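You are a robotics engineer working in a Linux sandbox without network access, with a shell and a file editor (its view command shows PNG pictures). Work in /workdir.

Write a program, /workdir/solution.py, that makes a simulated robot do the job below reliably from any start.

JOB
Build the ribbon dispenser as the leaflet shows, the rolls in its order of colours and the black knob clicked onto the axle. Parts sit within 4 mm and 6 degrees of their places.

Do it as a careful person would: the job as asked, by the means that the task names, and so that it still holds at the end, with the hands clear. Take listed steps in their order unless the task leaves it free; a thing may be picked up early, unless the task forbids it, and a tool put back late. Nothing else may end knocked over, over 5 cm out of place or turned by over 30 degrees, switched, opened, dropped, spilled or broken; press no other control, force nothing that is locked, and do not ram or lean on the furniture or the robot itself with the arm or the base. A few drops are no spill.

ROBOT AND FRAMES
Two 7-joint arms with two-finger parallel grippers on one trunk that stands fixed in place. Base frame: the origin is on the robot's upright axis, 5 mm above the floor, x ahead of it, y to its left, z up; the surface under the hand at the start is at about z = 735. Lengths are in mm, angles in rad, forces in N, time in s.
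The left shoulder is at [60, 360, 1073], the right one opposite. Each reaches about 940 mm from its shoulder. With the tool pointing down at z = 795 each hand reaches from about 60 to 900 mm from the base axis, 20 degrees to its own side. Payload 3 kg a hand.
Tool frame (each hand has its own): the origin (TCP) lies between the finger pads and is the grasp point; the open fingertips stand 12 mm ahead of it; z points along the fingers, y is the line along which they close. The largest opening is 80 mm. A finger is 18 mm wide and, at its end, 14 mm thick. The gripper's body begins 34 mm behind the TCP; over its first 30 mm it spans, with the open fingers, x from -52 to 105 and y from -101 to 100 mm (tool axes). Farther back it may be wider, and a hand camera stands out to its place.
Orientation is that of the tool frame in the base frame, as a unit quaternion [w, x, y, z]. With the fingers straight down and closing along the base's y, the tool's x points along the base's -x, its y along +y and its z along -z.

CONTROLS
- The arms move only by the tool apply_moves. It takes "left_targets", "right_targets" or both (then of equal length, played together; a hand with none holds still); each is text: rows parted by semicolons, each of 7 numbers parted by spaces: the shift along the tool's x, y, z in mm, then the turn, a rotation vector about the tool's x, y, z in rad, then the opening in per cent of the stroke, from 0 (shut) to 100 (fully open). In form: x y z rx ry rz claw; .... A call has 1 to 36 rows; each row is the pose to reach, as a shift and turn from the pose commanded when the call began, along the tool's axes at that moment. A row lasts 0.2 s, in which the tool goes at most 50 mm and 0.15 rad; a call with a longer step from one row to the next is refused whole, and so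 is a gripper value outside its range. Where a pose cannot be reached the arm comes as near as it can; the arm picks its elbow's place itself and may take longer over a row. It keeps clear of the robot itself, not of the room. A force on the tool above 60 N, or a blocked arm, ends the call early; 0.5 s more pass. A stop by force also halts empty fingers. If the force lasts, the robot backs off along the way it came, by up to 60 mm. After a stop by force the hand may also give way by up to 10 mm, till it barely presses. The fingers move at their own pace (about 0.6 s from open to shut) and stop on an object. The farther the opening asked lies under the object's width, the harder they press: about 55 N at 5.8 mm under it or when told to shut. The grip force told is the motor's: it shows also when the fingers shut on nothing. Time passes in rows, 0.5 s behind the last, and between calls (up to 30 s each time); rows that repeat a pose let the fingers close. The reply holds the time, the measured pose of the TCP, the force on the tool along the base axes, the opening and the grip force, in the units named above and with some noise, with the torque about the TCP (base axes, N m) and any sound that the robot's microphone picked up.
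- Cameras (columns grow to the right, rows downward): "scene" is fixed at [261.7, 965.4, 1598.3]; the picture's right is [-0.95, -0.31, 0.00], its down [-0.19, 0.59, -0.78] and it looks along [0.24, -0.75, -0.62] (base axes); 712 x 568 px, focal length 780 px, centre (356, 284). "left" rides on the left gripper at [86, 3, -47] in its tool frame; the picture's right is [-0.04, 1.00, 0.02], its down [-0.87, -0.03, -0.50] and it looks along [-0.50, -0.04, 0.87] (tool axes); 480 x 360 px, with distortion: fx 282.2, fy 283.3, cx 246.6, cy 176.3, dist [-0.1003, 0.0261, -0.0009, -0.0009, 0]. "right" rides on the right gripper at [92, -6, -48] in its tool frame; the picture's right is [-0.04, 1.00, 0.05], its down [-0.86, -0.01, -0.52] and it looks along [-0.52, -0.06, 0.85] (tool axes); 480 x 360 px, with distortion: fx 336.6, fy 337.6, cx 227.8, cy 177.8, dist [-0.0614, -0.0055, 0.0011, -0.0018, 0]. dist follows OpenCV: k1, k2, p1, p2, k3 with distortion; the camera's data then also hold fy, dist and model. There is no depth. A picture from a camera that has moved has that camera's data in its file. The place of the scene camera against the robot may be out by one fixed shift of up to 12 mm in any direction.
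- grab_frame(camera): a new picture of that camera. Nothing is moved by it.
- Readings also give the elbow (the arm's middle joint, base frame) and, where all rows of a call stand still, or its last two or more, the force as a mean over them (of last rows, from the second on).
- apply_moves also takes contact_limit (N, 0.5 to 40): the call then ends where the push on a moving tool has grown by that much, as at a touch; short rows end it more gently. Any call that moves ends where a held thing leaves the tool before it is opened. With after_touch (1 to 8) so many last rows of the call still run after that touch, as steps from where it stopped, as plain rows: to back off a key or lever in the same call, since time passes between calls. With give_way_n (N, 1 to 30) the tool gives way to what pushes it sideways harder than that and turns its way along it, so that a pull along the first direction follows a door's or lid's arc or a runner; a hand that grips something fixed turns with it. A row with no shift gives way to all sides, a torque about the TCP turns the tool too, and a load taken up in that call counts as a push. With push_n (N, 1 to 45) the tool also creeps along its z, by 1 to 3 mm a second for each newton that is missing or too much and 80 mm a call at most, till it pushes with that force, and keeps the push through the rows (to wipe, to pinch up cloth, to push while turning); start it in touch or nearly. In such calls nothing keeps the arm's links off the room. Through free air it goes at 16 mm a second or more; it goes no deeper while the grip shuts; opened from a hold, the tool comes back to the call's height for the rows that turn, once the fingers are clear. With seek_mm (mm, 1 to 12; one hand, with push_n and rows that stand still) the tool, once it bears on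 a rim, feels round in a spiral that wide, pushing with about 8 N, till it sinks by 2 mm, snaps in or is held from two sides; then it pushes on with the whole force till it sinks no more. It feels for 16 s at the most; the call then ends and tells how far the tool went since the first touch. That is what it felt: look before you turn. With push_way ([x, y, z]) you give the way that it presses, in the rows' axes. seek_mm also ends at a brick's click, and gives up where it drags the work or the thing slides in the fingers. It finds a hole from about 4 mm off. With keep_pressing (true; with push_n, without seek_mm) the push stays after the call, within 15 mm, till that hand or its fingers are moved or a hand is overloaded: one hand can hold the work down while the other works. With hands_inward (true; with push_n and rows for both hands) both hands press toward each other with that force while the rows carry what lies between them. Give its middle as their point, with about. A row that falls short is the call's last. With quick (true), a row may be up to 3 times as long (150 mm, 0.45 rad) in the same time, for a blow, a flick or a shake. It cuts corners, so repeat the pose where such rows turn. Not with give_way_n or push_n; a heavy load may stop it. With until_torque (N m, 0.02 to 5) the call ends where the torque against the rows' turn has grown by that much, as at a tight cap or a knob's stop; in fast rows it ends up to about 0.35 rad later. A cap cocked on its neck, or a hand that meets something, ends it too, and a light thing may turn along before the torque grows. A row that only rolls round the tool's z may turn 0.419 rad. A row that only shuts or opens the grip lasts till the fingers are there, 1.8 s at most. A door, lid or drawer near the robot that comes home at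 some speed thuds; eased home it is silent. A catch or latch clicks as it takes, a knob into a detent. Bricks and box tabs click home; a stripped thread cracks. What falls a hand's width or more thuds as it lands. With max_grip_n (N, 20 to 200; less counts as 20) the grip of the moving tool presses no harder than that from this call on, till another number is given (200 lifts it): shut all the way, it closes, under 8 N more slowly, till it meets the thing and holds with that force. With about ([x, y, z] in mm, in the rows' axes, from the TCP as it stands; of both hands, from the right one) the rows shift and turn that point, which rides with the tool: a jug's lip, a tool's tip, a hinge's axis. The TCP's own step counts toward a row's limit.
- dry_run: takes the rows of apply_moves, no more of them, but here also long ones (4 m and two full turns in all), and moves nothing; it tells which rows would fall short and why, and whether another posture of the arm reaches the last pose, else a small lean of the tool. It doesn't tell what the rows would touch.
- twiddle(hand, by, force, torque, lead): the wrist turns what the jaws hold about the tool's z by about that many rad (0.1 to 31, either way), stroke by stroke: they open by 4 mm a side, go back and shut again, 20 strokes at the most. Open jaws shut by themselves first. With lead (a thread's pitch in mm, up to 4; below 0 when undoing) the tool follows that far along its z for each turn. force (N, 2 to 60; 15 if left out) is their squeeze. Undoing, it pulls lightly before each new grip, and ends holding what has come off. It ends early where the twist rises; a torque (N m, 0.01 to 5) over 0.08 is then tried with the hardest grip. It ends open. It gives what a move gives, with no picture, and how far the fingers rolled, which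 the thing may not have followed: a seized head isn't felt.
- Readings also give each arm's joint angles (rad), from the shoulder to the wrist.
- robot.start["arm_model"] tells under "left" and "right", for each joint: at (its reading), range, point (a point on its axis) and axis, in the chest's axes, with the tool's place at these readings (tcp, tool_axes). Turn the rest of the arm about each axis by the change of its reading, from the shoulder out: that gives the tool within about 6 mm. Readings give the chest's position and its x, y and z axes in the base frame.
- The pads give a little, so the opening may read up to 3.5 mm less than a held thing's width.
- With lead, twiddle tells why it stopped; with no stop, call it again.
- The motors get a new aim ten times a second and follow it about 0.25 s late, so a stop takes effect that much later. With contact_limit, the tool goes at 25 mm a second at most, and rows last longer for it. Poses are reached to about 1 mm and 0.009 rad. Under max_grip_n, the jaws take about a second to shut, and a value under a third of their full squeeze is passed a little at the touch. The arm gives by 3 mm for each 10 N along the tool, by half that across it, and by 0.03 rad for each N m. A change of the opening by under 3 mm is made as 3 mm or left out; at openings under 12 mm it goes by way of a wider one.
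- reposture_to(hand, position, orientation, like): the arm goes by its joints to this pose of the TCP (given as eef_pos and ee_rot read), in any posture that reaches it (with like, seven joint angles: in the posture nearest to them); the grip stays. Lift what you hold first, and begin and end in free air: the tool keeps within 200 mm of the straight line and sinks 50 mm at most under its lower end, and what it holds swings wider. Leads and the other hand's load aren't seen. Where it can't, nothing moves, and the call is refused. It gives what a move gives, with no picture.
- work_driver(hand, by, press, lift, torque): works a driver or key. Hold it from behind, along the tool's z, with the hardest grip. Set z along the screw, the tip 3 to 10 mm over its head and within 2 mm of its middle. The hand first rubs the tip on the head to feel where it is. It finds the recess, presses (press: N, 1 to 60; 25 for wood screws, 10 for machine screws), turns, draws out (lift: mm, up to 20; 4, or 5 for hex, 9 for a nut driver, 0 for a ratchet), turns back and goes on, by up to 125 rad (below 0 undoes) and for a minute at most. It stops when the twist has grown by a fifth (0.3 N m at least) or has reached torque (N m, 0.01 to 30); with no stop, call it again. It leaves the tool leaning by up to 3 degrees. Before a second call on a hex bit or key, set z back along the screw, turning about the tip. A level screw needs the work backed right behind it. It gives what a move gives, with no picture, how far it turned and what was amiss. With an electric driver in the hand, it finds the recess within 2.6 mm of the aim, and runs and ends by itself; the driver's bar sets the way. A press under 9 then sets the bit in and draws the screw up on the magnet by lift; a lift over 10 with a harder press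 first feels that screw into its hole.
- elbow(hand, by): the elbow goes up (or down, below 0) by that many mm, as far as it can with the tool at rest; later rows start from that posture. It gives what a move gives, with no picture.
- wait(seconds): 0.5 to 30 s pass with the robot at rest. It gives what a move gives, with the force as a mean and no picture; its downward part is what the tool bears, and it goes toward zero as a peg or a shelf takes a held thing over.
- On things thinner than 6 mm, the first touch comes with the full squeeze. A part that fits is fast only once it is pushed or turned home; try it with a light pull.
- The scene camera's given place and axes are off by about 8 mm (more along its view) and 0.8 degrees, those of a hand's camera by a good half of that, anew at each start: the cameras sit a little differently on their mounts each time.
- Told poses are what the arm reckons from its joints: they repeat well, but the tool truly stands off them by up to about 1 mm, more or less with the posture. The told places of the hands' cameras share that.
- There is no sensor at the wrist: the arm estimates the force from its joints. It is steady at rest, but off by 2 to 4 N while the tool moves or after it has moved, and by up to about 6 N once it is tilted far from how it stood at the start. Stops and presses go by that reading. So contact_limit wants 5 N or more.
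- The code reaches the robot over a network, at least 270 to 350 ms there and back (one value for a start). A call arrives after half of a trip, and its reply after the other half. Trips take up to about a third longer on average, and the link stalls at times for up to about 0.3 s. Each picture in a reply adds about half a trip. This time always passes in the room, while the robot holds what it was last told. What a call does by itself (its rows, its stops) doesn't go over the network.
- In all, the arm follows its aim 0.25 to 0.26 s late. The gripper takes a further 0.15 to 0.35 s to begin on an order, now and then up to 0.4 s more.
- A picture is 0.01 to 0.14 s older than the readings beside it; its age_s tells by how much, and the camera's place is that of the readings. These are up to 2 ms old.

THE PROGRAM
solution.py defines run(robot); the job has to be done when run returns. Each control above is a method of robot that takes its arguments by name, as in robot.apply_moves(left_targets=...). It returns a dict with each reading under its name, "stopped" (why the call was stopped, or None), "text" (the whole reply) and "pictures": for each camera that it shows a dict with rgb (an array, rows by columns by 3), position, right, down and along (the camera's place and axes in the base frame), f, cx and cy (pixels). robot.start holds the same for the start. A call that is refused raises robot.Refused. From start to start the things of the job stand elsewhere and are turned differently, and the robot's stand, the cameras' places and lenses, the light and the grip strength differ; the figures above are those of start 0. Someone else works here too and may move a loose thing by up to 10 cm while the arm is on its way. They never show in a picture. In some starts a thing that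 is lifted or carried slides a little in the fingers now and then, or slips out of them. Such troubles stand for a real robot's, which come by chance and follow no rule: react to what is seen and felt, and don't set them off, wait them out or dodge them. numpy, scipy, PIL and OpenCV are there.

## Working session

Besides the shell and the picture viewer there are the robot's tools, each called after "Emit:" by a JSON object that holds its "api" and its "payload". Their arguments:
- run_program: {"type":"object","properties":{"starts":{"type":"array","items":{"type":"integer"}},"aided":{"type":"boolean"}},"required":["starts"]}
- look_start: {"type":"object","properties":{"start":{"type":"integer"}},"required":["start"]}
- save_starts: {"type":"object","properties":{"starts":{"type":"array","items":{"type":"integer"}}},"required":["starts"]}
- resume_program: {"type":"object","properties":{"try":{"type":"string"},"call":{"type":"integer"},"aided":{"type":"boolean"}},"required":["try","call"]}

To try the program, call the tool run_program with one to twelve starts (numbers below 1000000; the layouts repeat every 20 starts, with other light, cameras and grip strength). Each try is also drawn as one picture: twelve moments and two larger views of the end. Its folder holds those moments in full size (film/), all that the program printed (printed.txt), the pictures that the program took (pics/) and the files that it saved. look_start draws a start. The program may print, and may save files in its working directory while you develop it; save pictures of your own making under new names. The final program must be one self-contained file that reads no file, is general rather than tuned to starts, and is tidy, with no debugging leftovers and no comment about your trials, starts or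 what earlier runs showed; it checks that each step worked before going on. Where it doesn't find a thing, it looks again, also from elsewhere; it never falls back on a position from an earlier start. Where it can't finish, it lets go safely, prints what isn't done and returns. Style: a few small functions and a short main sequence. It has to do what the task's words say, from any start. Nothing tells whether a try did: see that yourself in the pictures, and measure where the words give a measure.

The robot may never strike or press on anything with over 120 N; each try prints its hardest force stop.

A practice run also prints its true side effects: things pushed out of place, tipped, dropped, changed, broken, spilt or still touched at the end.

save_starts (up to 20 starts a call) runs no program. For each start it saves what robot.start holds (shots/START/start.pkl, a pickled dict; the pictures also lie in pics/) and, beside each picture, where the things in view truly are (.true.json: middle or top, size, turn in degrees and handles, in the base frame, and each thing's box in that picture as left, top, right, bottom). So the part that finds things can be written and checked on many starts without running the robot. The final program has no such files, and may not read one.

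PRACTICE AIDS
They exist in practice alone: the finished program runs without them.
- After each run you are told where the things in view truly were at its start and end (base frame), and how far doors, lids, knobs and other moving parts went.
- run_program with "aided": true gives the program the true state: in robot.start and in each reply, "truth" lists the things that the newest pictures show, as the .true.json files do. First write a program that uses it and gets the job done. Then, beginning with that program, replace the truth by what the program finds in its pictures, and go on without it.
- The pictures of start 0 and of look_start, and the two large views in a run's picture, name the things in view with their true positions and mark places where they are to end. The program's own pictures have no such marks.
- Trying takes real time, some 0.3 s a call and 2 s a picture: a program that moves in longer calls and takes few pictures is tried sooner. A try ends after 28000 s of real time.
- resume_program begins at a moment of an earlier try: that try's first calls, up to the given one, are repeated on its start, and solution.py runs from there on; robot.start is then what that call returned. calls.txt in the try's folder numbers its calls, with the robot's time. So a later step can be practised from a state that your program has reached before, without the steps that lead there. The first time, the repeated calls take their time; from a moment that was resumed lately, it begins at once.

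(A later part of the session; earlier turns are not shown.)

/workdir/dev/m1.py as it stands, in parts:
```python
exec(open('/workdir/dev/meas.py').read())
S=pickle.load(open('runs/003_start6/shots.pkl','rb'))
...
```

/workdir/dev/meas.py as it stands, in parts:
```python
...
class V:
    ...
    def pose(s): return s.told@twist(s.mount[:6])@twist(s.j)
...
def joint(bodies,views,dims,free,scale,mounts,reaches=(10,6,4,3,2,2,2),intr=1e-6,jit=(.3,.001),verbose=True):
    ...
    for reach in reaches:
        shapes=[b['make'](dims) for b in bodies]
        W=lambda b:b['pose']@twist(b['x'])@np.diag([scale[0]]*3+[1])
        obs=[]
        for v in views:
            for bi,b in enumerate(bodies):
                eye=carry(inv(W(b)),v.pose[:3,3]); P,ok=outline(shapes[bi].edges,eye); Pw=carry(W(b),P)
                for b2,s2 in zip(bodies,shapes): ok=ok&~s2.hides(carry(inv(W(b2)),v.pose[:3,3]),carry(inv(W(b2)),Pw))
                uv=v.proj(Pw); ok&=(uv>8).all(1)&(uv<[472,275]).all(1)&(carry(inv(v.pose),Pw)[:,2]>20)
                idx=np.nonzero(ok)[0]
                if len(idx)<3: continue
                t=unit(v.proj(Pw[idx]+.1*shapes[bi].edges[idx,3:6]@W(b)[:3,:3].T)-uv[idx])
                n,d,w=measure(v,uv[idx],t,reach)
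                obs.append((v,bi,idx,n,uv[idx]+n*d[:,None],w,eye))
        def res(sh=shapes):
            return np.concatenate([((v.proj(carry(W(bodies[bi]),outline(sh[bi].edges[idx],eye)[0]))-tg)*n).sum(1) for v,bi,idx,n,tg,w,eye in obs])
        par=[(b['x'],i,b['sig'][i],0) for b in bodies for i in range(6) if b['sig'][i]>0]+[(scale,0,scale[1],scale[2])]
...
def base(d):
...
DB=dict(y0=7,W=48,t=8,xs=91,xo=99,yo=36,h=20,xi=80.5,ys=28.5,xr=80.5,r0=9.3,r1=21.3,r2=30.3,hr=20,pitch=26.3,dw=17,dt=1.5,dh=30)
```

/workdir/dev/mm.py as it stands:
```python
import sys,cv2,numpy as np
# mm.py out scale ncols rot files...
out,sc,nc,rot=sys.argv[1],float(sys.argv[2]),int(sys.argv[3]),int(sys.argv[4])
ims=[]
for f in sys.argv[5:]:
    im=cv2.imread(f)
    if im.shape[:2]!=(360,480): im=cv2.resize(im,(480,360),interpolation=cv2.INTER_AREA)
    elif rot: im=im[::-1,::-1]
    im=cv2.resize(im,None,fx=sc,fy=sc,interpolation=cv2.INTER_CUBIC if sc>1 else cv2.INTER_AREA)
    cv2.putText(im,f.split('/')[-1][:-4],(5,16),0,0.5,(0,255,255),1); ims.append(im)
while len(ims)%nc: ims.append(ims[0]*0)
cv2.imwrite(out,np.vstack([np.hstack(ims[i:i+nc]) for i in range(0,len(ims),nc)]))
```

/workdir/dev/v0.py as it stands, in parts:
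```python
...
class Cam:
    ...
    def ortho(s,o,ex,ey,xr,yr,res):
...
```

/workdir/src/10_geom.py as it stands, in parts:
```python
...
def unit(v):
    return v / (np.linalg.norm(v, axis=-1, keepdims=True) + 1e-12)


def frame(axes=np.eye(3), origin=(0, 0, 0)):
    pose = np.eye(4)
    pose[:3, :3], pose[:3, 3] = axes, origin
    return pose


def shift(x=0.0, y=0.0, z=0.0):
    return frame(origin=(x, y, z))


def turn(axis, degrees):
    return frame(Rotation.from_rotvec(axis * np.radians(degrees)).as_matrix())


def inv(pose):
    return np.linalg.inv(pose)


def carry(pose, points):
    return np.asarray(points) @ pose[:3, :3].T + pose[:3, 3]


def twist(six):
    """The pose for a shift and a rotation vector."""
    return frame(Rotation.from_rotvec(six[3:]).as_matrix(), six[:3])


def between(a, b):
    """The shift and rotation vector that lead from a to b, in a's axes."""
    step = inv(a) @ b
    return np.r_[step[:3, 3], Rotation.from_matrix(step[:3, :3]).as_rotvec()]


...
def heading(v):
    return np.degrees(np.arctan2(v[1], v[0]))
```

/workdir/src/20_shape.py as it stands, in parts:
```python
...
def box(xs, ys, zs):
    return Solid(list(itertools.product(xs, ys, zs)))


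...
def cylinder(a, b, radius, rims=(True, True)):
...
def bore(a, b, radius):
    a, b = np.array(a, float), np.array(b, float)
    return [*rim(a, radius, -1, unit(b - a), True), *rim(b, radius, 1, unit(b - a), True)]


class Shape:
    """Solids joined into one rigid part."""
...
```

Emit:
{"api": "run_program", "payload": {"starts": [6], "aided": true}}

```text
start 6: the program ran to its end; ended at 11 s after 14 calls; force stops 0; side effects: none; picture: runs/006_start6/film.png
truly, at the start (base frame, mm): ribbon dispenser base middle [537.0, -13.0, 751.0], turned 9.0 degrees; ribbon roll middle [673.0, 305.0, 768.0], turned 160.0 degrees; ribbon roll middle [565.0, 277.0, 768.0], turned -143.0 degrees; ribbon roll middle [564.0, 326.0, 768.0], turned 157.0 degrees; ribbon roll middle [675.0, 256.0, 768.0], turned 142.0 degrees; ribbon roll middle [672.0, 354.0, 768.0], turned -179.0 degrees; ribbon roll middle [562.0, 375.0, 768.0], turned 159.0 degrees; wooden cheek middle [673.0, -210.0, 781.0], turned 90.0 degrees; wooden cheek middle [673.0, -285.0, 781.0], turned 89.0 degrees; steel axle middle [544.0, -263.0, 749.0], turned 169.0 degrees; wooden rail middle [474.0, -358.0, 752.0], turned 72.0 degrees; black end knob middle [674.0, -425.0, 744.0], turned -69.0 degrees; parts board middle [616.0, 315.0, 749.0], turned -88.0 degrees; parts board middle [593.0, -256.0, 746.0], turned -91.0 degrees; leaflet middle [902.0, 65.0, 869.0], turned -104.0 degrees
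truly, at the end (base frame, mm): ribbon dispenser base middle [537.0, -13.0, 751.0], turned 9.0 degrees; ribbon roll middle [673.0, 305.0, 768.0], turned 160.0 degrees; ribbon roll middle [565.0, 277.0, 768.0], turned -143.0 degrees; ribbon roll middle [564.0, 326.0, 768.0], turned 157.0 degrees; ribbon roll middle [675.0, 256.0, 768.0], turned 142.0 degrees; ribbon roll middle [672.0, 354.0, 768.0], turned -179.0 degrees; ribbon roll middle [562.0, 375.0, 768.0], turned 159.0 degrees; wooden cheek middle [673.0, -210.0, 781.0], turned 90.0 degrees; wooden cheek middle [673.0, -285.0, 781.0], turned 89.0 degrees; steel axle middle [544.0, -263.0, 749.0], turned 169.0 degrees; wooden rail middle [474.0, -358.0, 752.0], turned 72.0 degrees; black end knob middle [674.0, -425.0, 744.0], turned -69.0 degrees; parts board middle [616.0, 315.0, 749.0], turned -88.0 degrees; parts board middle [593.0, -256.0, 746.0], turned -91.0 degrees; leaflet middle [902.0, 65.0, 869.0], turned -104.0 degrees
 744.0], 'size': [21.0, 21.0, 16.0], 'yaw': -69.0, 'tilt': 0, 'foot_top_z': [736.0, 752.0]}, {'name': 'parts board', 'centre': [616.0, 315.0, 749.0], 'size': [227.0, 265.0, 25.0], 'yaw': -88.0, 'tilt': 0, 'foot_top_z': [736.0, 761.0]}, {'name': 'parts board', 'centre': [593.0, -256.0, 746.0], 'size': [227.0, 265.0, 19.0], 'yaw': -91.0, 'tilt': 0, 'foot_top_z': [736.0, 755.0]}, {'name': 'leaflet', 'centre': [902.0, 65.0, 869.0], 'size': [420.0, 193.0, 265.0], 'yaw': -104.0, 'tilt': 0, 'foot_top_z': [736.0, 1002.0]}], 'pictures': {}} 0.33
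clock: 9.5
left_eef_pos: [523.0, 247.1, 991.7]
left_ee_rot: [0.0, 0.0, 1.0, 0.0]
left_wrist_force: [-0.7, -0.5, -0.5]
left_ft_torque: [-0.05, 0.12, -0.04]
left_grip_width: 80.2
left_gripper_force: 0.0
left_joint angles: [0.129, -0.106, 0.11, 2.414, 0.016, 0.834, 0.227]
left_elbow: [107.1, 345.0, 1395.9]
right_eef_pos: [479.8, -80.0, 1034.7]
right_ee_rot: [0.001, 0.926, 0.378, -0.001]
right_wrist_force: [-0.9, 0.1, -0.7]
right_ft_torque: [0.09, -0.29, 0.05]
right_grip_width: 80.2
right_gripper_force: 0.2
right_joint angles: [-1.304, -1.724, 1.115, 2.14, 1.45, 2.035, 2.072]
right_elbow: [48.0, -34.0, 1061.0]
right hand out of reach, approached as far as the arm can: row 18 (row 18: joint 2, 7 at its end (1 is at the shoulder); short by 2.0 mm and 0.14 rad)
right joints allow a turn about the tool's z of: [0.0, -5.76]
chest position: [-0.1, -0.0, 1072.9]
chest axes: [[1.0, 0.0001, 0.0001], [-0.0001, 1.0, 0.0], [-0.0001, 0.0, 1.0]] None ['stopped', 'text', 'clock', 'left_eef_pos', 'left_ee_rot', 'left_wrist_force', 'left_ft_torque', 'left_grip_width', 'left_gripper_force', 'left_joint angles', 'left_elbow', 'right_eef_pos', 'right_ee_rot', 'right_wrist_force', 'right_ft_torque', 'right_grip_width', 'right_gripper_force', 'right_joint angles', 'right_elbow', 'right hand out of reach, approached as far as the arm can', "right joints allow a turn about the tool's z of", 'chest position', 'chest axes', 'truth', 'pictures']
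[0.0, 0.926, 0.378, 0.0] [479.1, -79.1, 1034.5] ['stopped', 'text', 'clock', 'left_eef_pos', 'left_ee_rot', 'left_wrist_force', 'left_mean force', 'left_ft_torque', 'left_grip_width', 'left_gripper_force', 'left_joint angles', 'left_elbow', 'right_eef_pos', 'right_ee_rot', 'right_wrist_force', 'right_mean force', 'right_ft_torque', 'right_grip_width', 'right_gripper_force', 'right_joint angles', 'right_elbow', "right joints allow a turn about the tool's z of", 'chest position', 'chest axes', 'truth', 'pictures']
```

```bash
cd /workdir; sed "s/'truth'.*//" runs/006_start6/printed.txt | head -22 | cut -c1-700
```

```text
right ([600, -100, 775], -90, 25) {'stopped': None, 'text': 'every row is in reach', 'every row is in reach': '', 
right ([600, 100, 775], -90, 25) every row is in reach 0.21
right ([600, 100, 775], -110, 25) every row is in reach 0.22
right ([600, 100, 775], -130, 25) {'stopped': None, 'text': 'every row is in reach', 'every row is in reach': '', 
right ([600, 250, 800], -90, 0) right hand would fall short: row 2 (row 2: the arm would meet the other arm; short by 189.0 mm and 0.0 rad; no clear posture reaches the last pose from here) 0.43
right ([880, -546, 760], 0, 0) right hand would fall short: row 1, 2 (row 1: the arm is stretched; short by 44.0 mm and 0.0 rad; no clear posture reaches the last pose from here) 0.42
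right ([934, -210, 765], 0, 0) right hand would fall short: row 1, 2 (row 1: the arm is stretched; short by 96.0 mm and 0.0 rad; no clear posture reaches the last pose from here) 0.41
right ([934, -210, 765], 0, -30) right hand would fall short: row 2 (row 2: the arm is stretched; short by 39.0 mm and 0.0 rad; no clear posture reaches the last pose from here) 0.44
left ([600, 0, 775], 90, 45) every row is in reach 0.22
left ([600, -50, 775], 110, 45) every row is in reach 0.24
left ([600, -200, 775], 90, 20) left hand would fall short: row 2 (row 2: the arm would meet the other arm; short by 267.0 mm and 0.0 rad; no clear posture reaches the last pose from here; it does with the tool turned by [0.0, -0.489, 0.175] rad about the base axes) 0.44
left ([480, -70, 1030], 0, 0) {'stopped': None, 'text': 'left hand would fall short: row 1, 2 (row 1: the arm would meet the other arm; short by 61.0 mm and 0.0 rad; no clear posture reaches the last pose from here)', 'left hand would fall short': 'row 1, 2 (row 1: the arm would meet the other arm; short by 61.0 mm and 0.0 rad; no clear posture reaches the last pose from here)', 
clock: 9.5
left_eef_pos: [523.0, 247.1, 991.7]
left_ee_rot: [0.0, 0.0, 1.0, 0.0]
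left_wrist_force: [-0.7, -0.5, -0.5]
left_ft_torque: [-0.05, 0.12, -0.04]
left_grip_width: 80.2
left_gripper_force: 0.0
left_joint angles: [0.129, -0.106, 0.11, 2.414, 0.016, 0.834, 0.227]
left_elbow: [107.1, 345.0, 1395.9]
right_eef_pos: [479.8, -80.0, 1034.7]
```

```bash
cd /workdir; cat > src/50_arm.py <<'E'
# ---------------------------------------------------------------- arms

DOWN = frame(np.diag([-1.0, 1.0, -1.0]))
STROKE = 80.0
ROW_MM, ROW_DEGREES, MOST_ROWS = 42.0, 7.5, 36


class Trouble(Exception):
    """A step did not work."""


def aimed(yaw, lean=0.0):
    """The tool pointing down with its camera looking toward yaw, then leant so that the camera rises."""
    return turn(Z, yaw) @ turn(Y, lean) @ DOWN


class Arm:
    def __init__(self, robot, side):
        self.robot, self.side = robot, side
        self.sign = 1 if side == "left" else -1
        chest = frame(np.transpose(robot.start["chest axes"]), robot.start["chest position"])
        self.shoulder = carry(chest, [60, 360 * self.sign, 0])
        self.read(robot.start)
        self.aim, self.opening = self.pose, STROKE

    def read(self, reply):
        w, x, y, z = reply[self.side + "_ee_rot"]
        self.pose = frame(Rotation.from_quat([x, y, z, w]).as_matrix(), reply[self.side + "_eef_pos"])
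        self.width = reply[self.side + "_grip_width"]
        self.force = np.array(reply.get(self.side + "_mean force", reply[self.side + "_wrist_force"]))
        self.reply = reply

    def wrist(self, pose):
        """The wrist's distance and bearing from the shoulder, and its roll off the middle of its range."""
        along = pose[:3, 2]
        flange = pose[:3, 3] - 207 * along - self.shoulder
        forearm = unit(flange * [1, 1, 0]) - 0.45 * Z
        offset = unit(forearm - along * (forearm @ along))
        roll = np.degrees(np.arctan2(-offset @ pose[:3, 1], -offset @ pose[:3, 0])) + 45 * self.sign
        return np.linalg.norm(flange - 88 * offset), heading(flange), (roll + 180) % 360 - 180

    def coordinates(self, pose):
        """Place, swing and spin of a pose; straight lines in these keep the wrist within its range."""
        axis = np.cross(-Z, pose[:3, 2])
        swing = unit(axis) * np.arctan2(np.linalg.norm(axis), -pose[2, 2])
        spin = heading(Rotation.from_rotvec(-swing).apply(-pose[:3, 0]))
        _, bearing, roll = self.wrist(pose)
        spin += 360 * round((bearing + roll - 45 * self.sign - spin) / 360)
        return np.r_[pose[:3, 3], swing, spin]

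    def way(self, targets, stride):
        """Poses, a row apart, that lead through the targets."""
        poses, stops = [], [self.coordinates(pose) for pose in (self.aim, *targets)]
        for a, b in zip(stops, stops[1:]):
            degrees = np.degrees(np.linalg.norm((b - a)[3:6])) + abs((b - a)[6])
            count = int(max(np.linalg.norm((b - a)[:3]) / ROW_MM, degrees / ROW_DEGREES) / stride) + 1
            poses += [twist(c[:6]) @ aimed(c[6]) for c in np.linspace(a, b, count + 1)[1:]]
        return poses

    def rows(self, poses):
        rows = [[*between(self.aim, pose), 100 * self.opening / STROKE] for pose in poses]
        return {self.side + "_targets": "; ".join(" ".join("%.5f" % v for v in row) for row in rows)}

    def reaches(self, *targets):
        try:
            return "every row is in reach" in self.robot.dry_run(**self.rows(self.way(targets, 7)))["text"]
        except self.robot.Refused:
            return False

    def send(self, poses, **options):
        """Play rows; true if all of them ran."""
        self.read(self.robot.apply_moves(**self.rows(poses), **options))
        whole = not self.reply["stopped"] and "out of reach" not in self.reply["text"]
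        self.aim = poses[-1] if whole and "push_n" not in options else self.pose
        return whole

    def move(self, *targets, stride=1.0, **options):
        poses = self.way(targets, stride)
        return all(self.send(poses[i:i + MOST_ROWS], **options) for i in range(0, len(poses), MOST_ROWS))

    def go(self, *targets, **options):
        if not self.move(*targets, **options):
            raise Trouble(f"the {self.side} arm did not get there: {self.reply['stopped'] or 'out of reach'}")

    def grip(self, opening, **options):
        self.opening = float(np.clip(opening, 0, STROKE))
        return self.send([self.aim] * 2, **options)


E
cat > dev/ex2.py <<'E'
import pickle
np.set_printoptions(precision=2,suppress=True,linewidth=200)
def run(robot):
    L,A=Arm(robot,'left'),Arm(robot,'right')
    pic=robot.start['pictures']['right']; cam=inv(A.pose)@frame(np.array([pic['right'],pic['down'],pic['along']]).T,pic['position'])
    shots=[]
    def snap(tag,side='right'):
        r=robot.grab_frame(camera=side); shots.append((tag,r['pictures'][side],A.pose,L.pose))
    def shot(tag,P,dist,yaw,pitch):
        T=aimed(yaw,pitch); T=shift(*(P-carry(T@cam,[0,0,dist])))@T
        up=lambda T:shift(z=max(0,880-T[2,3]))@T
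        way=[up(A.aim),up(T),T]
        if not A.reaches(*way): print('no',tag,yaw,pitch,A.wrist(T)); return
        A.go(*way); snap(tag); q=A.reply['right_joint angles']
        print(tag,yaw,pitch,np.round(A.wrist(T)),round(-np.degrees(q[6])-45),A.reply['right_elbow'][2])
    L.go(shift(400,600,1100)@DOWN)
    b=np.array([537,-13,750.])
    shot('base',b,200,99,35); shot('base',b,190,99,0);shot('base',b+[75,15,0],130,99,20); shot('base',b,210,9,10)
    shot('base',b+[-75,-8,0],130,9,10); shot('base',b,190,-81,0);  shot('base',b+[-75,-8,0],130,-81,35); shot('base',b+[-75,-8,20],140,-50,-15); 
    c=np.array([673,-210,790.])
    shot('cheek',c,150,-90,0);  shot('cheek',c,150,-30,0);shot('cheek',c,150,0,35); shot('cheek',c+[0,-75,0],150,90,0)
    a=np.array([544,-263,749.])
    shot('axle',a,170,0,35); shot('axle',a,170,0,-10); shot('axle',a+[0,85,0],115,0,35); shot('axle',a+[0,-85,0],120,0,35); shot('axle',a+[0,85,0],130,-60,0)
    r=np.array([474,-358,752.])
    shot('rail',r,170,-18,35); shot('rail',r,170,-18,-10)
    k=np.array([674,-425,744.])
    shot('knob',k,130,0,35); shot('knob',k,150,0,-10); shot('knob',k,130,90,-10)
    o=np.array([565,277,768.])
    shot('roll',o,140,0,35); shot('roll',o,160,90,-10); shot('roll',o,150,45,0); shot('roll',o,150,0,0); shot('roll',o+[55,40,0],260,0,15)
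    A.go(shift(500,0,1000)@DOWN,shift(520,-60,950)@aimed(90,-55))
    L.go(shift(520,180,900)@aimed(0)); L.grip(22); snap('hand')
    L.go(shift(520,180,900)@aimed(-90)); snap('hand')
    A.go(shift(500,-300,1000)@DOWN)
    for T in (shift(600,100,900)@aimed(90,45),shift(650,0,900)@aimed(-90,20),shift(550,50,880)@aimed(0,20)):
        L.go(T)
        for i in range(4):
            e=between(T,L.pose); print(e[:3],e[3:]*1000,L.force)
            L.go(T@inv(L.pose)@L.aim)
        for i in range(3):
            T=shift(z=-8)@T; L.go(shift(z=-8)@L.aim,stride=.1)
            e=between(T,L.pose); print('  down',e[:3],e[3:]*1000,L.force)
    pickle.dump(shots,open('shots.pkl','wb'))
E
cat src/10_geom.py src/50_arm.py dev/ex2.py > solution.py; python3 - <<'E'
exec(open('/workdir/solution.py').read())
class R: start=pickle.load(open('/workdir/shots/0/start.pkl','rb'))
for s in ('left','right'):
    a=Arm(R,s); print(np.degrees(R.start[s+'_joint angles'][6]),[ (np.round(a.wrist(shift(*a.pose[:3,3])@aimed(y))),a.coordinates(shift(*a.pose[:3,3])@aimed(y))[6].round()) for y in (0,90,-90,180)])
E
```

```text
12.204001036286535 [(array([409., -14.,  59.]), np.float64(0.0)), (array([409., -14., 149.]), np.float64(90.0)), (array([409., -14., -31.]), np.float64(-90.0)), (array([ 409.,  -14., -121.]), np.float64(-180.0))]
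19.079494577856416 [(array([444.,  20., -65.]), np.float64(0.0)), (array([444.,  20.,  25.]), np.float64(90.0)), (array([ 444.,   20., -155.]), np.float64(-90.0)), (array([444.,  20., 115.]), np.float64(180.0))]
```

Emit:
{"api": "run_program", "payload": {"starts": [6], "aided": true}}

```text
start 6: the program ran to its end; ended at 173 s after 105 calls; force stops 0; side effects: none; picture: runs/007_start6/film.png
truly, at the start (base frame, mm): ribbon dispenser base middle [537.0, -13.0, 751.0], turned 9.0 degrees; ribbon roll middle [673.0, 305.0, 768.0], turned 160.0 degrees; ribbon roll middle [565.0, 277.0, 768.0], turned -143.0 degrees; ribbon roll middle [564.0, 326.0, 768.0], turned 157.0 degrees; ribbon roll middle [675.0, 256.0, 768.0], turned 142.0 degrees; ribbon roll middle [672.0, 354.0, 768.0], turned -179.0 degrees; ribbon roll middle [562.0, 375.0, 768.0], turned 159.0 degrees; wooden cheek middle [673.0, -210.0, 781.0], turned 90.0 degrees; wooden cheek middle [673.0, -285.0, 781.0], turned 89.0 degrees; steel axle middle [544.0, -263.0, 749.0], turned 169.0 degrees; wooden rail middle [474.0, -358.0, 752.0], turned 72.0 degrees; black end knob middle [674.0, -425.0, 744.0], turned -69.0 degrees; parts board middle [616.0, 315.0, 749.0], turned -88.0 degrees; parts board middle [593.0, -256.0, 746.0], turned -91.0 degrees; leaflet middle [902.0, 65.0, 869.0], turned -104.0 degrees
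truly, at the end (base frame, mm): ribbon dispenser base middle [537.0, -13.0, 751.0], turned 9.0 degrees; ribbon roll middle [673.0, 305.0, 768.0], turned 160.0 degrees; ribbon roll middle [565.0, 277.0, 768.0], turned -143.0 degrees; ribbon roll middle [564.0, 326.0, 768.0], turned 157.0 degrees; ribbon roll middle [675.0, 256.0, 768.0], turned 142.0 degrees; ribbon roll middle [672.0, 354.0, 768.0], turned -179.0 degrees; ribbon roll middle [562.0, 375.0, 768.0], turned 159.0 degrees; wooden cheek middle [673.0, -210.0, 781.0], turned 90.0 degrees; wooden cheek middle [673.0, -285.0, 781.0], turned 89.0 degrees; steel axle middle [544.0, -263.0, 749.0], turned 169.0 degrees; wooden rail middle [474.0, -358.0, 752.0], turned 72.0 degrees; black end knob middle [674.0, -425.0, 744.0], turned -69.0 degrees; parts board middle [593.0, -256.0, 746.0], turned -91.0 degrees; parts board middle [616.0, 315.0, 749.0], turned -88.0 degrees; leaflet middle [902.0, 65.0, 869.0], turned -104.0 degrees
.  41.   8.] -3 1212.8
base 9 10 [522.  34. -69.] -70 1324.9
base 9 10 [490.  37. -71.] -72 1309.0
base -81 0 [ 506.   38. -164.] -161 1320.0
base -81 35 [ 392.   23. -131.] -85 1322.8
base -50 -15 [ 438.   47. -148.] -160 1341.1
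cheek -90 0 [ 537.   14. -149.] -144 1307.1
cheek -30 0 [540.  13. -88.] -89 1307.1
cheek 0 35 [714.  11. -55.] -57 1113.1
cheek 90 0 [536.   7.  38.] 28 1304.9
axle 0 35 [579.   8. -52.] -54 1273.0
axle 0 -10 [350.  12. -58.] -70 1362.0
axle 0 35 [601.  15. -59.] -60 1230.0
axle 0 35 [578.   1. -46.] -48 1250.0
axle -60 0 [ 430.   19. -124.] -126 1331.0
rail -18 35 [495.  -5. -57.] -53 1321.0
rail -18 -10 [272.   2. -67.] -89 1381.9
knob 0 35 [709.  -5. -40.] -42 1096.2
knob 0 -10 [490.  -7. -37.] -43 1302.2
knob 90 -10 [543.  -9.  58.] 46 1263.9
no roll 0 35 (np.float64(840.1208628611544), np.float64(43.48100800175151), np.float64(-83.90988458077794))
roll 90 -10 [689.  49.  -0.] -12 1147.0
no roll 45 0 (np.float64(726.5189616374835), np.float64(51.17558775606105), np.float64(-51.17558775606105))
no roll 0 0 (np.float64(721.9251565417977), np.float64(51.23934638374827), np.float64(-96.23934638374827))
no roll 0 15 (np.float64(813.3804680062965), np.float64(48.396994143884534), np.float64(-89.6176712888921))
[ 0.35 -0.7   0.07] [ 3.7   1.36 -1.53] [ 0.   1.2 -2.5]
[-0.42  0.7  -0.14] [0.22 2.66 3.15] [-0.8 -0.3 -2.5]
[-0.07  0.2  -0.35] [-0.77 -6.8  -1.85] [-0.7 -0.3 -1. ]
[ 0.64 -0.4   0.07] [-3.38  5.82 -2.93] [-2.1  0.7  0.3]
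  down [-0.35  0.   -0.21] [2.07 0.81 2.39] [-1.7  1.2 -0.7]
  down [-0.07 -0.1  -0.35] [2.61 1.36 1.08] [-1.  -0.7 -1.9]
  down [-0.57  0.2  -0.  ] [2.61 1.36 1.08] [-1.8 -0.2 -0.9]
[-0.26  0.2  -0.73] [ 0.66 -0.87  4.42] [-1.4  1.1  1.4]
[ 0.48 -0.2   1.03] [ 1.39 -0.62  0.25] [-1.2  0.8  1.8]
[-0.09  0.1  -0.35] [ 1.39 -0.62  0.25] [-0.6  1.5  2.4]
[ 0.03  0.1  -0.09] [-6.47  4.95 -4.01] [0.  0.6 1.8]
  down [-0.28  0.1  -0.1 ] [ 1.39 -0.62  0.25] [-0.4  0.8  2.2]
  down [-0.19  0.3  -0.07] [ 1.39 -0.62  0.25] [ 0.3 -0.2  0.2]
  down [-0.07  0.4   0.19] [ 1.39 -0.62  0.25] [-1.8 -0.8  1.5]
[-0.44  0.1  -0.26] [ 2.32 -1.34 -1.62] [-1.8  0.1  2. ]
[-0.47  0.1  -0.17] [ 1.62 -1.34  2.32] [-1.9  0.   2. ]
[ 0.85 -0.2   0.31] [-5.91  2.59 -1.04] [-1.4 -0.7  1.6]
[-0.19  0.1  -0.07] [ 1.97 -1.34  0.35] [-1.9 -1.3  0.9]
  down [ 0.96 -0.3  -0.29] [ 1.97 -1.34  0.35] [-1.2 -0.2  0.5]
  down [ 0.5  -0.3   0.39] [ 0.   -1.34  0.  ] [-1.1  0.8  0.2]
  down [ 0.68 -0.3  -0.39] [ 1.97 -1.34  0.35] [-1.7 -0.5  0.3]
```

```bash
cd /workdir; F=$(ls runs/007_start6/pics/*.png | grep -v 000_); python3 dev/mm.py dev/a.png 1.35 3 1 $(echo "$F" | sed -n '7,9p;15,17p;23,25p')
```

```text
(no output)
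```

View /workdir/dev/a.png

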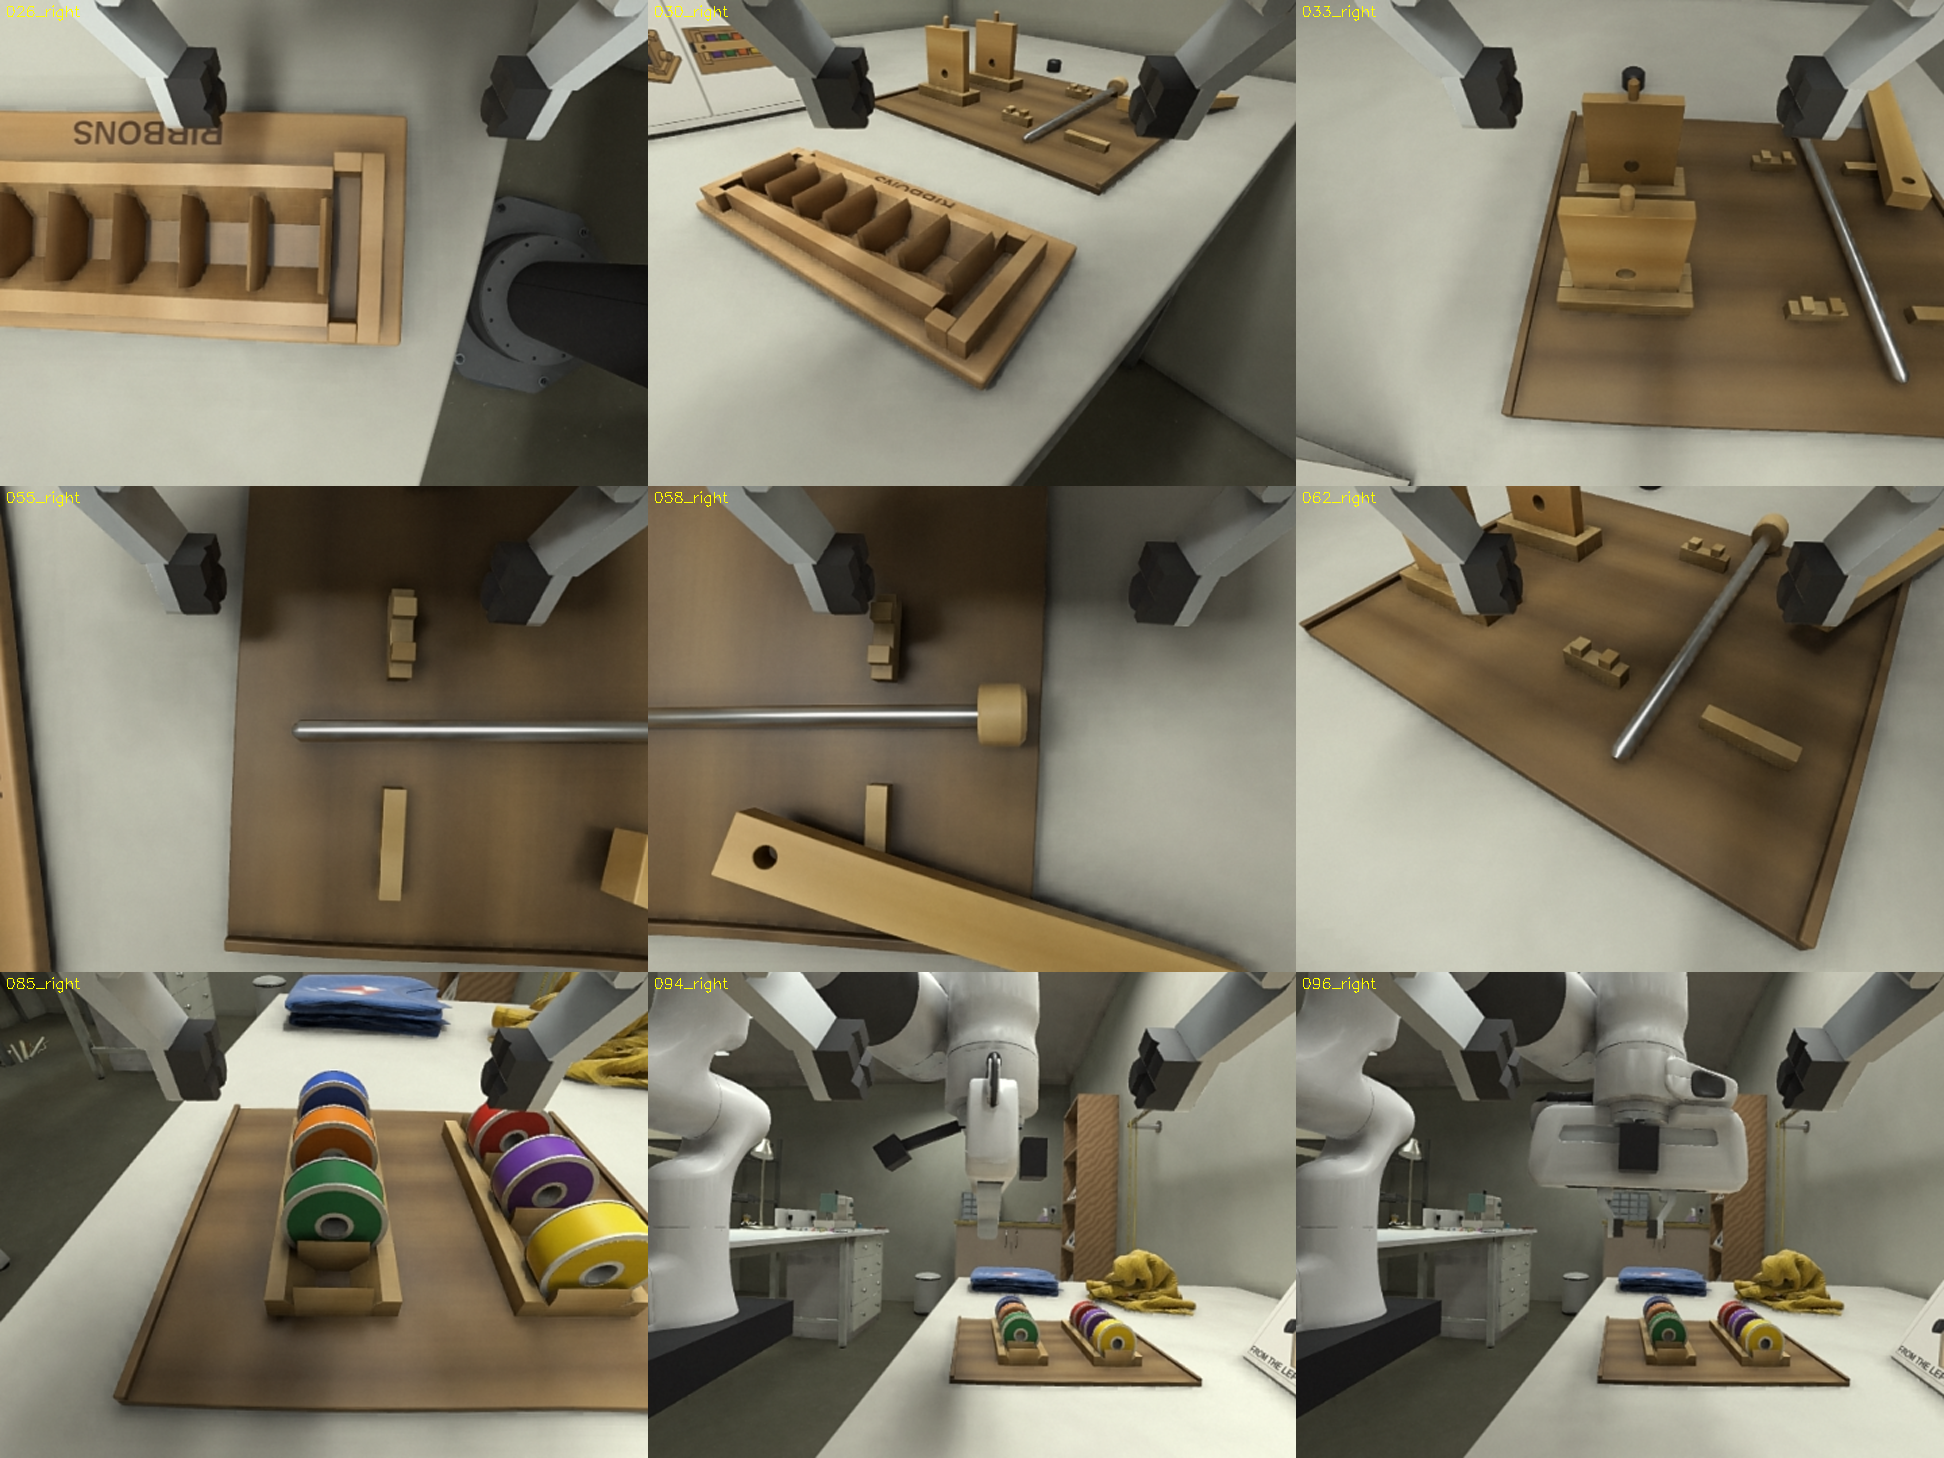

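```bash
cd /workdir; python3 - <<'E'
import sys; sys.path.insert(0,'dev')
from v0 import *
S=pickle.load(open('runs/007_start6/shots.pkl','rb'))
t,p,A,L=S[-2]; a=Cam(p).ortho(L[:3,3],L[:3,0],-L[:3,2],(-70,120),(-20,150),.25)
t,p,A,L=S[-1]; b=Cam(p).ortho(L[:3,3],L[:3,1],-L[:3,2],(-115,115),(-20,150),.25)
cv2.imwrite('dev/a.png',(255*(np.hstack([a,b])/255)**.7).astype(np.uint8))
E
```

```text
(no output)
```

View /workdir/dev/a.png

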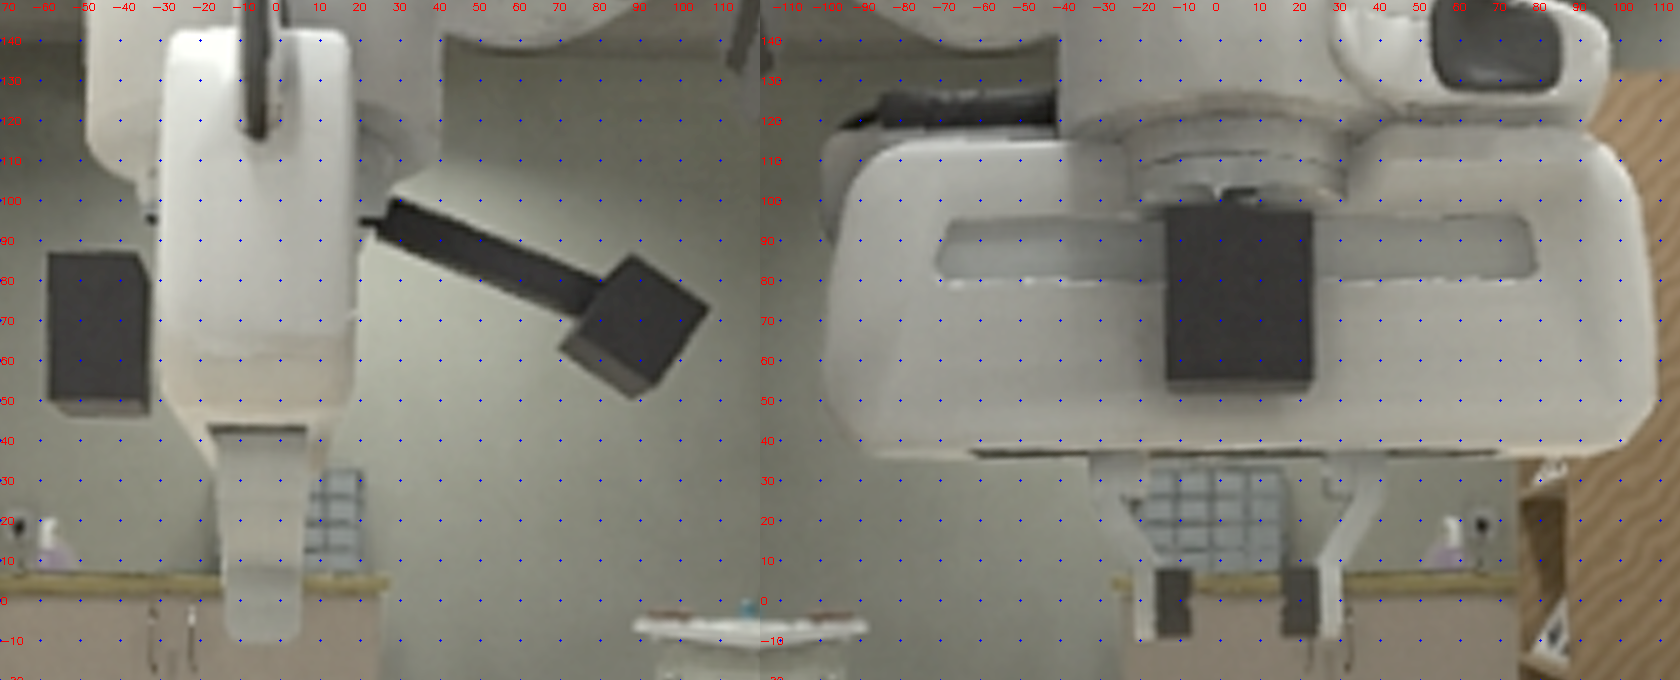

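```bash
cd /workdir; cat > dev/m2.py <<'E'
exec(open('/workdir/dev/meas.py').read().replace('[472,275]','[472,250]'))
S=pickle.load(open('runs/007_start6/shots.pkl','rb'))
m=np.zeros(10)
views=[V(s[1],m) for s in S[:23]]
def nofoot(sh):
    sh.edges=sh.edges[sh.edges[:,2]>.1]; return sh
D=dict(y0=8,W=48,t=8,xs=91,xo=99.2,yo=35.8,h=20.3,xi=80.3,ys=28.5,xr=80,r0=8.7,r1=21.3,r2=30,hr=22,pitch=26,dw=17,dt=1.8,dh=29.5,
 ct=5,cw=28,ch=72,cp=83,cr=3.5,hz=25,hr_=5,al=195,ar=4,hl=15,hrad=11,tap=5,rl=100,rw=11,rh=6,rx=85.5,rr=4.2,kr=11,kl=8.5,R=25,Wd=10,Rh=6)
def cheek(d): 
    s=Shape([box((-d['ct'],d['ct']),(-d['cw'],d['cw']),(0,d['ch'])),cylinder((0,0,d['ch']),(0,0,d['cp']),d['cr'],(True,False))],[bore((-d['ct'],0,d['hz']),(d['ct'],0,d['hz']),d['hr_'])]); s.edges=s.edges[s.edges[:,2]>16]; return s
def axle(d): return Shape([cylinder((0,0,0),(d['hl'],0,0),d['hrad']),cylinder((-189,0,0),(0,0,0),d['ar'],(False,False)),cylinder((-d['al'],0,0),(-d['al']+1,0,0),1.5,(True,False))])
def rail(d): return Shape([box((-d['rl'],d['rl']),(-d['rw'],d['rw']),(-d['rh'],d['rh']))],[bore((e*d['rx'],0,-d['rh']),(e*d['rx'],0,d['rh']),d['rr']) for e in(-1,1)])
def knob(d): return Shape([cylinder((-d['kl'],0,0),(d['kl'],0,0),d['kr'])])
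def roll(d): return Shape([cylinder((-d['Wd'],0,0),(d['Wd'],0,0),d['R'])],[bore((-d['Wd'],0,0),(d['Wd'],0,0),d['Rh'])])
B=lambda f,p,s:dict(make=f,pose=p,x=np.zeros(6),sig=s)
sc=[.944,.02,.944]
b=B(lambda d:nofoot(base(d)),shift(537,-13.3,736.5)@turn(Z,9),[5,5,5,0,0,.05])
joint([b],views[:8],D,[k for k in DB if k!='t'],sc,[m],intr=1e-6,verbose=False)
bs=[b,B(cheek,shift(673,-210,742)@turn(Z,90),[2,2,.2,.02,.02,.05]),B(cheek,shift(673,-285,742)@turn(Z,89),[2,2,.2,.02,.02,.05]),
 B(axle,shift(544,-263,749)@turn(Z,-88.3)@turn(Y,-2)@shift(85),[3,3,3,0,.02,.05]),B(rail,shift(474,-358,752)@turn(Z,72)@turn(Y,-7)@turn(X,5),[3,3,3,.1,.1,.1]),
 B(knob,shift(674,-425,744)@turn(Y,90),[2,2,2,0,0,0])]
ims=joint(bs,views[:22],D,[k for k in D if k not in('t','tap','R','Wd','Rh','cp')],sc,[m],reaches=(14,8,6,4,3,2,2,2))
cv2.imwrite('dev/a.png',np.vstack([np.hstack([ims[i][170:670,100:740] for i in r]) for r in ((7,8,9),(14,15,17),(18,19,20))]))
E
time python3 dev/m2.py
```

```text
med res 0.18819162994289068 scale 0.9428264092911123
{'y0': (8.04, 0.04), 'W': (48.08, 0.04), 'xs': (91.46, 0.06), 'xo': (99.54, 0.06), 'yo': (35.9, 0.07), 'h': (20.0, 0.09), 'xi': (80.6, 0.1), 'ys': (28.7, 0.07), 'xr': (80.18, 0.07), 'r0': (8.58, 0.04), 'r1': (21.43, 0.03), 'r2': (29.98, 0.03), 'hr': (21.23, 0.08), 'pitch': (26.08, 0.02), 'dw': (17.11, 0.06), 'dt': (2.02, 0.03), 'dh': (28.56, 0.1), 'ct': (4.85, 0.04), 'cw': (27.84, 0.06), 'ch': (71.8, 0.31), 'cr': (2.92, 0.08), 'hz': (27.2, 0.36), 'hr_': (4.74, 0.12), 'al': (194.6, 0.44), 'ar': (3.19, 0.04), 'hl': (14.93, 0.26), 'hrad': (11.66, 0.15), 'rl': (99.94, 0.19), 'rw': (10.88, 0.04), 'rh': (5.78, 0.05), 'rx': (85.52, 0.19), 'rr': (3.79, 0.08), 'kr': (10.86, 0.07), 'kl': (8.97, 0.19)}
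mount [ 0.93 -2.83 -1.77] [-0.02  0.43  0.24] 8.122731064945528e-13 [-0. -0.] -1.2487802391930316e-13
body [537.49 -13.79 737.03] 8.823450915231202
body [ 673.56 -210.84  742.04] 89.90640033269848
body [ 672.62 -286.47  741.96] 89.25717800191585
body [ 545.78 -347.59  749.7 ] -87.18524201464488
body [ 474.19 -358.15  751.74] 72.0394070754004
body [ 674.09 -425.56  741.99] 0.0
[[ 0.11  0.17  0.12 -0.68  0.53 -0.13]
 [-0.16 -0.26 -0.05  0.63 -0.32 -0.01]
 [-0.13 -0.17  0.31  0.11 -0.32  0.  ]
 [ 0.21  0.01 -0.08  0.1   0.63  0.06]
 [ 0.33 -0.25 -0.    0.32  0.41 -0.11]
 [ 0.26 -0.45 -0.13  0.76  0.35 -0.46]
 [ 0.15 -0.22 -0.17  0.43  0.17  0.09]
 [-1.    0.86  0.3  -1.88 -2.07  0.72]
 [ 0.04  0.03 -0.01 -0.11  0.1  -0.24]
 [-0.04 -0.06 -0.03  0.04 -0.1  -0.14]
 [-0.07  0.08 -0.07  0.12 -0.1   0.08]
 [ 0.12  0.08 -0.06 -0.06  0.14 -0.04]
 [ 0.04  0.09  0.04 -0.3   0.02 -0.06]
 [-0.08 -0.05  0.11  0.3  -0.07 -0.21]
 [-0.02 -0.01 -0.1   0.16 -0.03  0.15]
 [-0.1   0.67  0.04 -0.95 -0.12  0.38]
 [-0.1  -0.1  -0.01  0.15 -0.15  0.02]
 [ 0.18 -0.32 -0.16  0.4   0.55 -0.07]
 [ 0.04 -0.09 -0.03  0.39  0.07  0.1 ]
 [ 0.13 -0.    0.03  0.01  0.19 -0.  ]
 [-0.05 -0.01 -0.06 -0.   -0.   -0.08]
 [ 0.13 -0.02 -0.02  0.03  0.2  -0.02]]
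real	0m45.310s
user	0m47.390s
sys	0m0.363s
```

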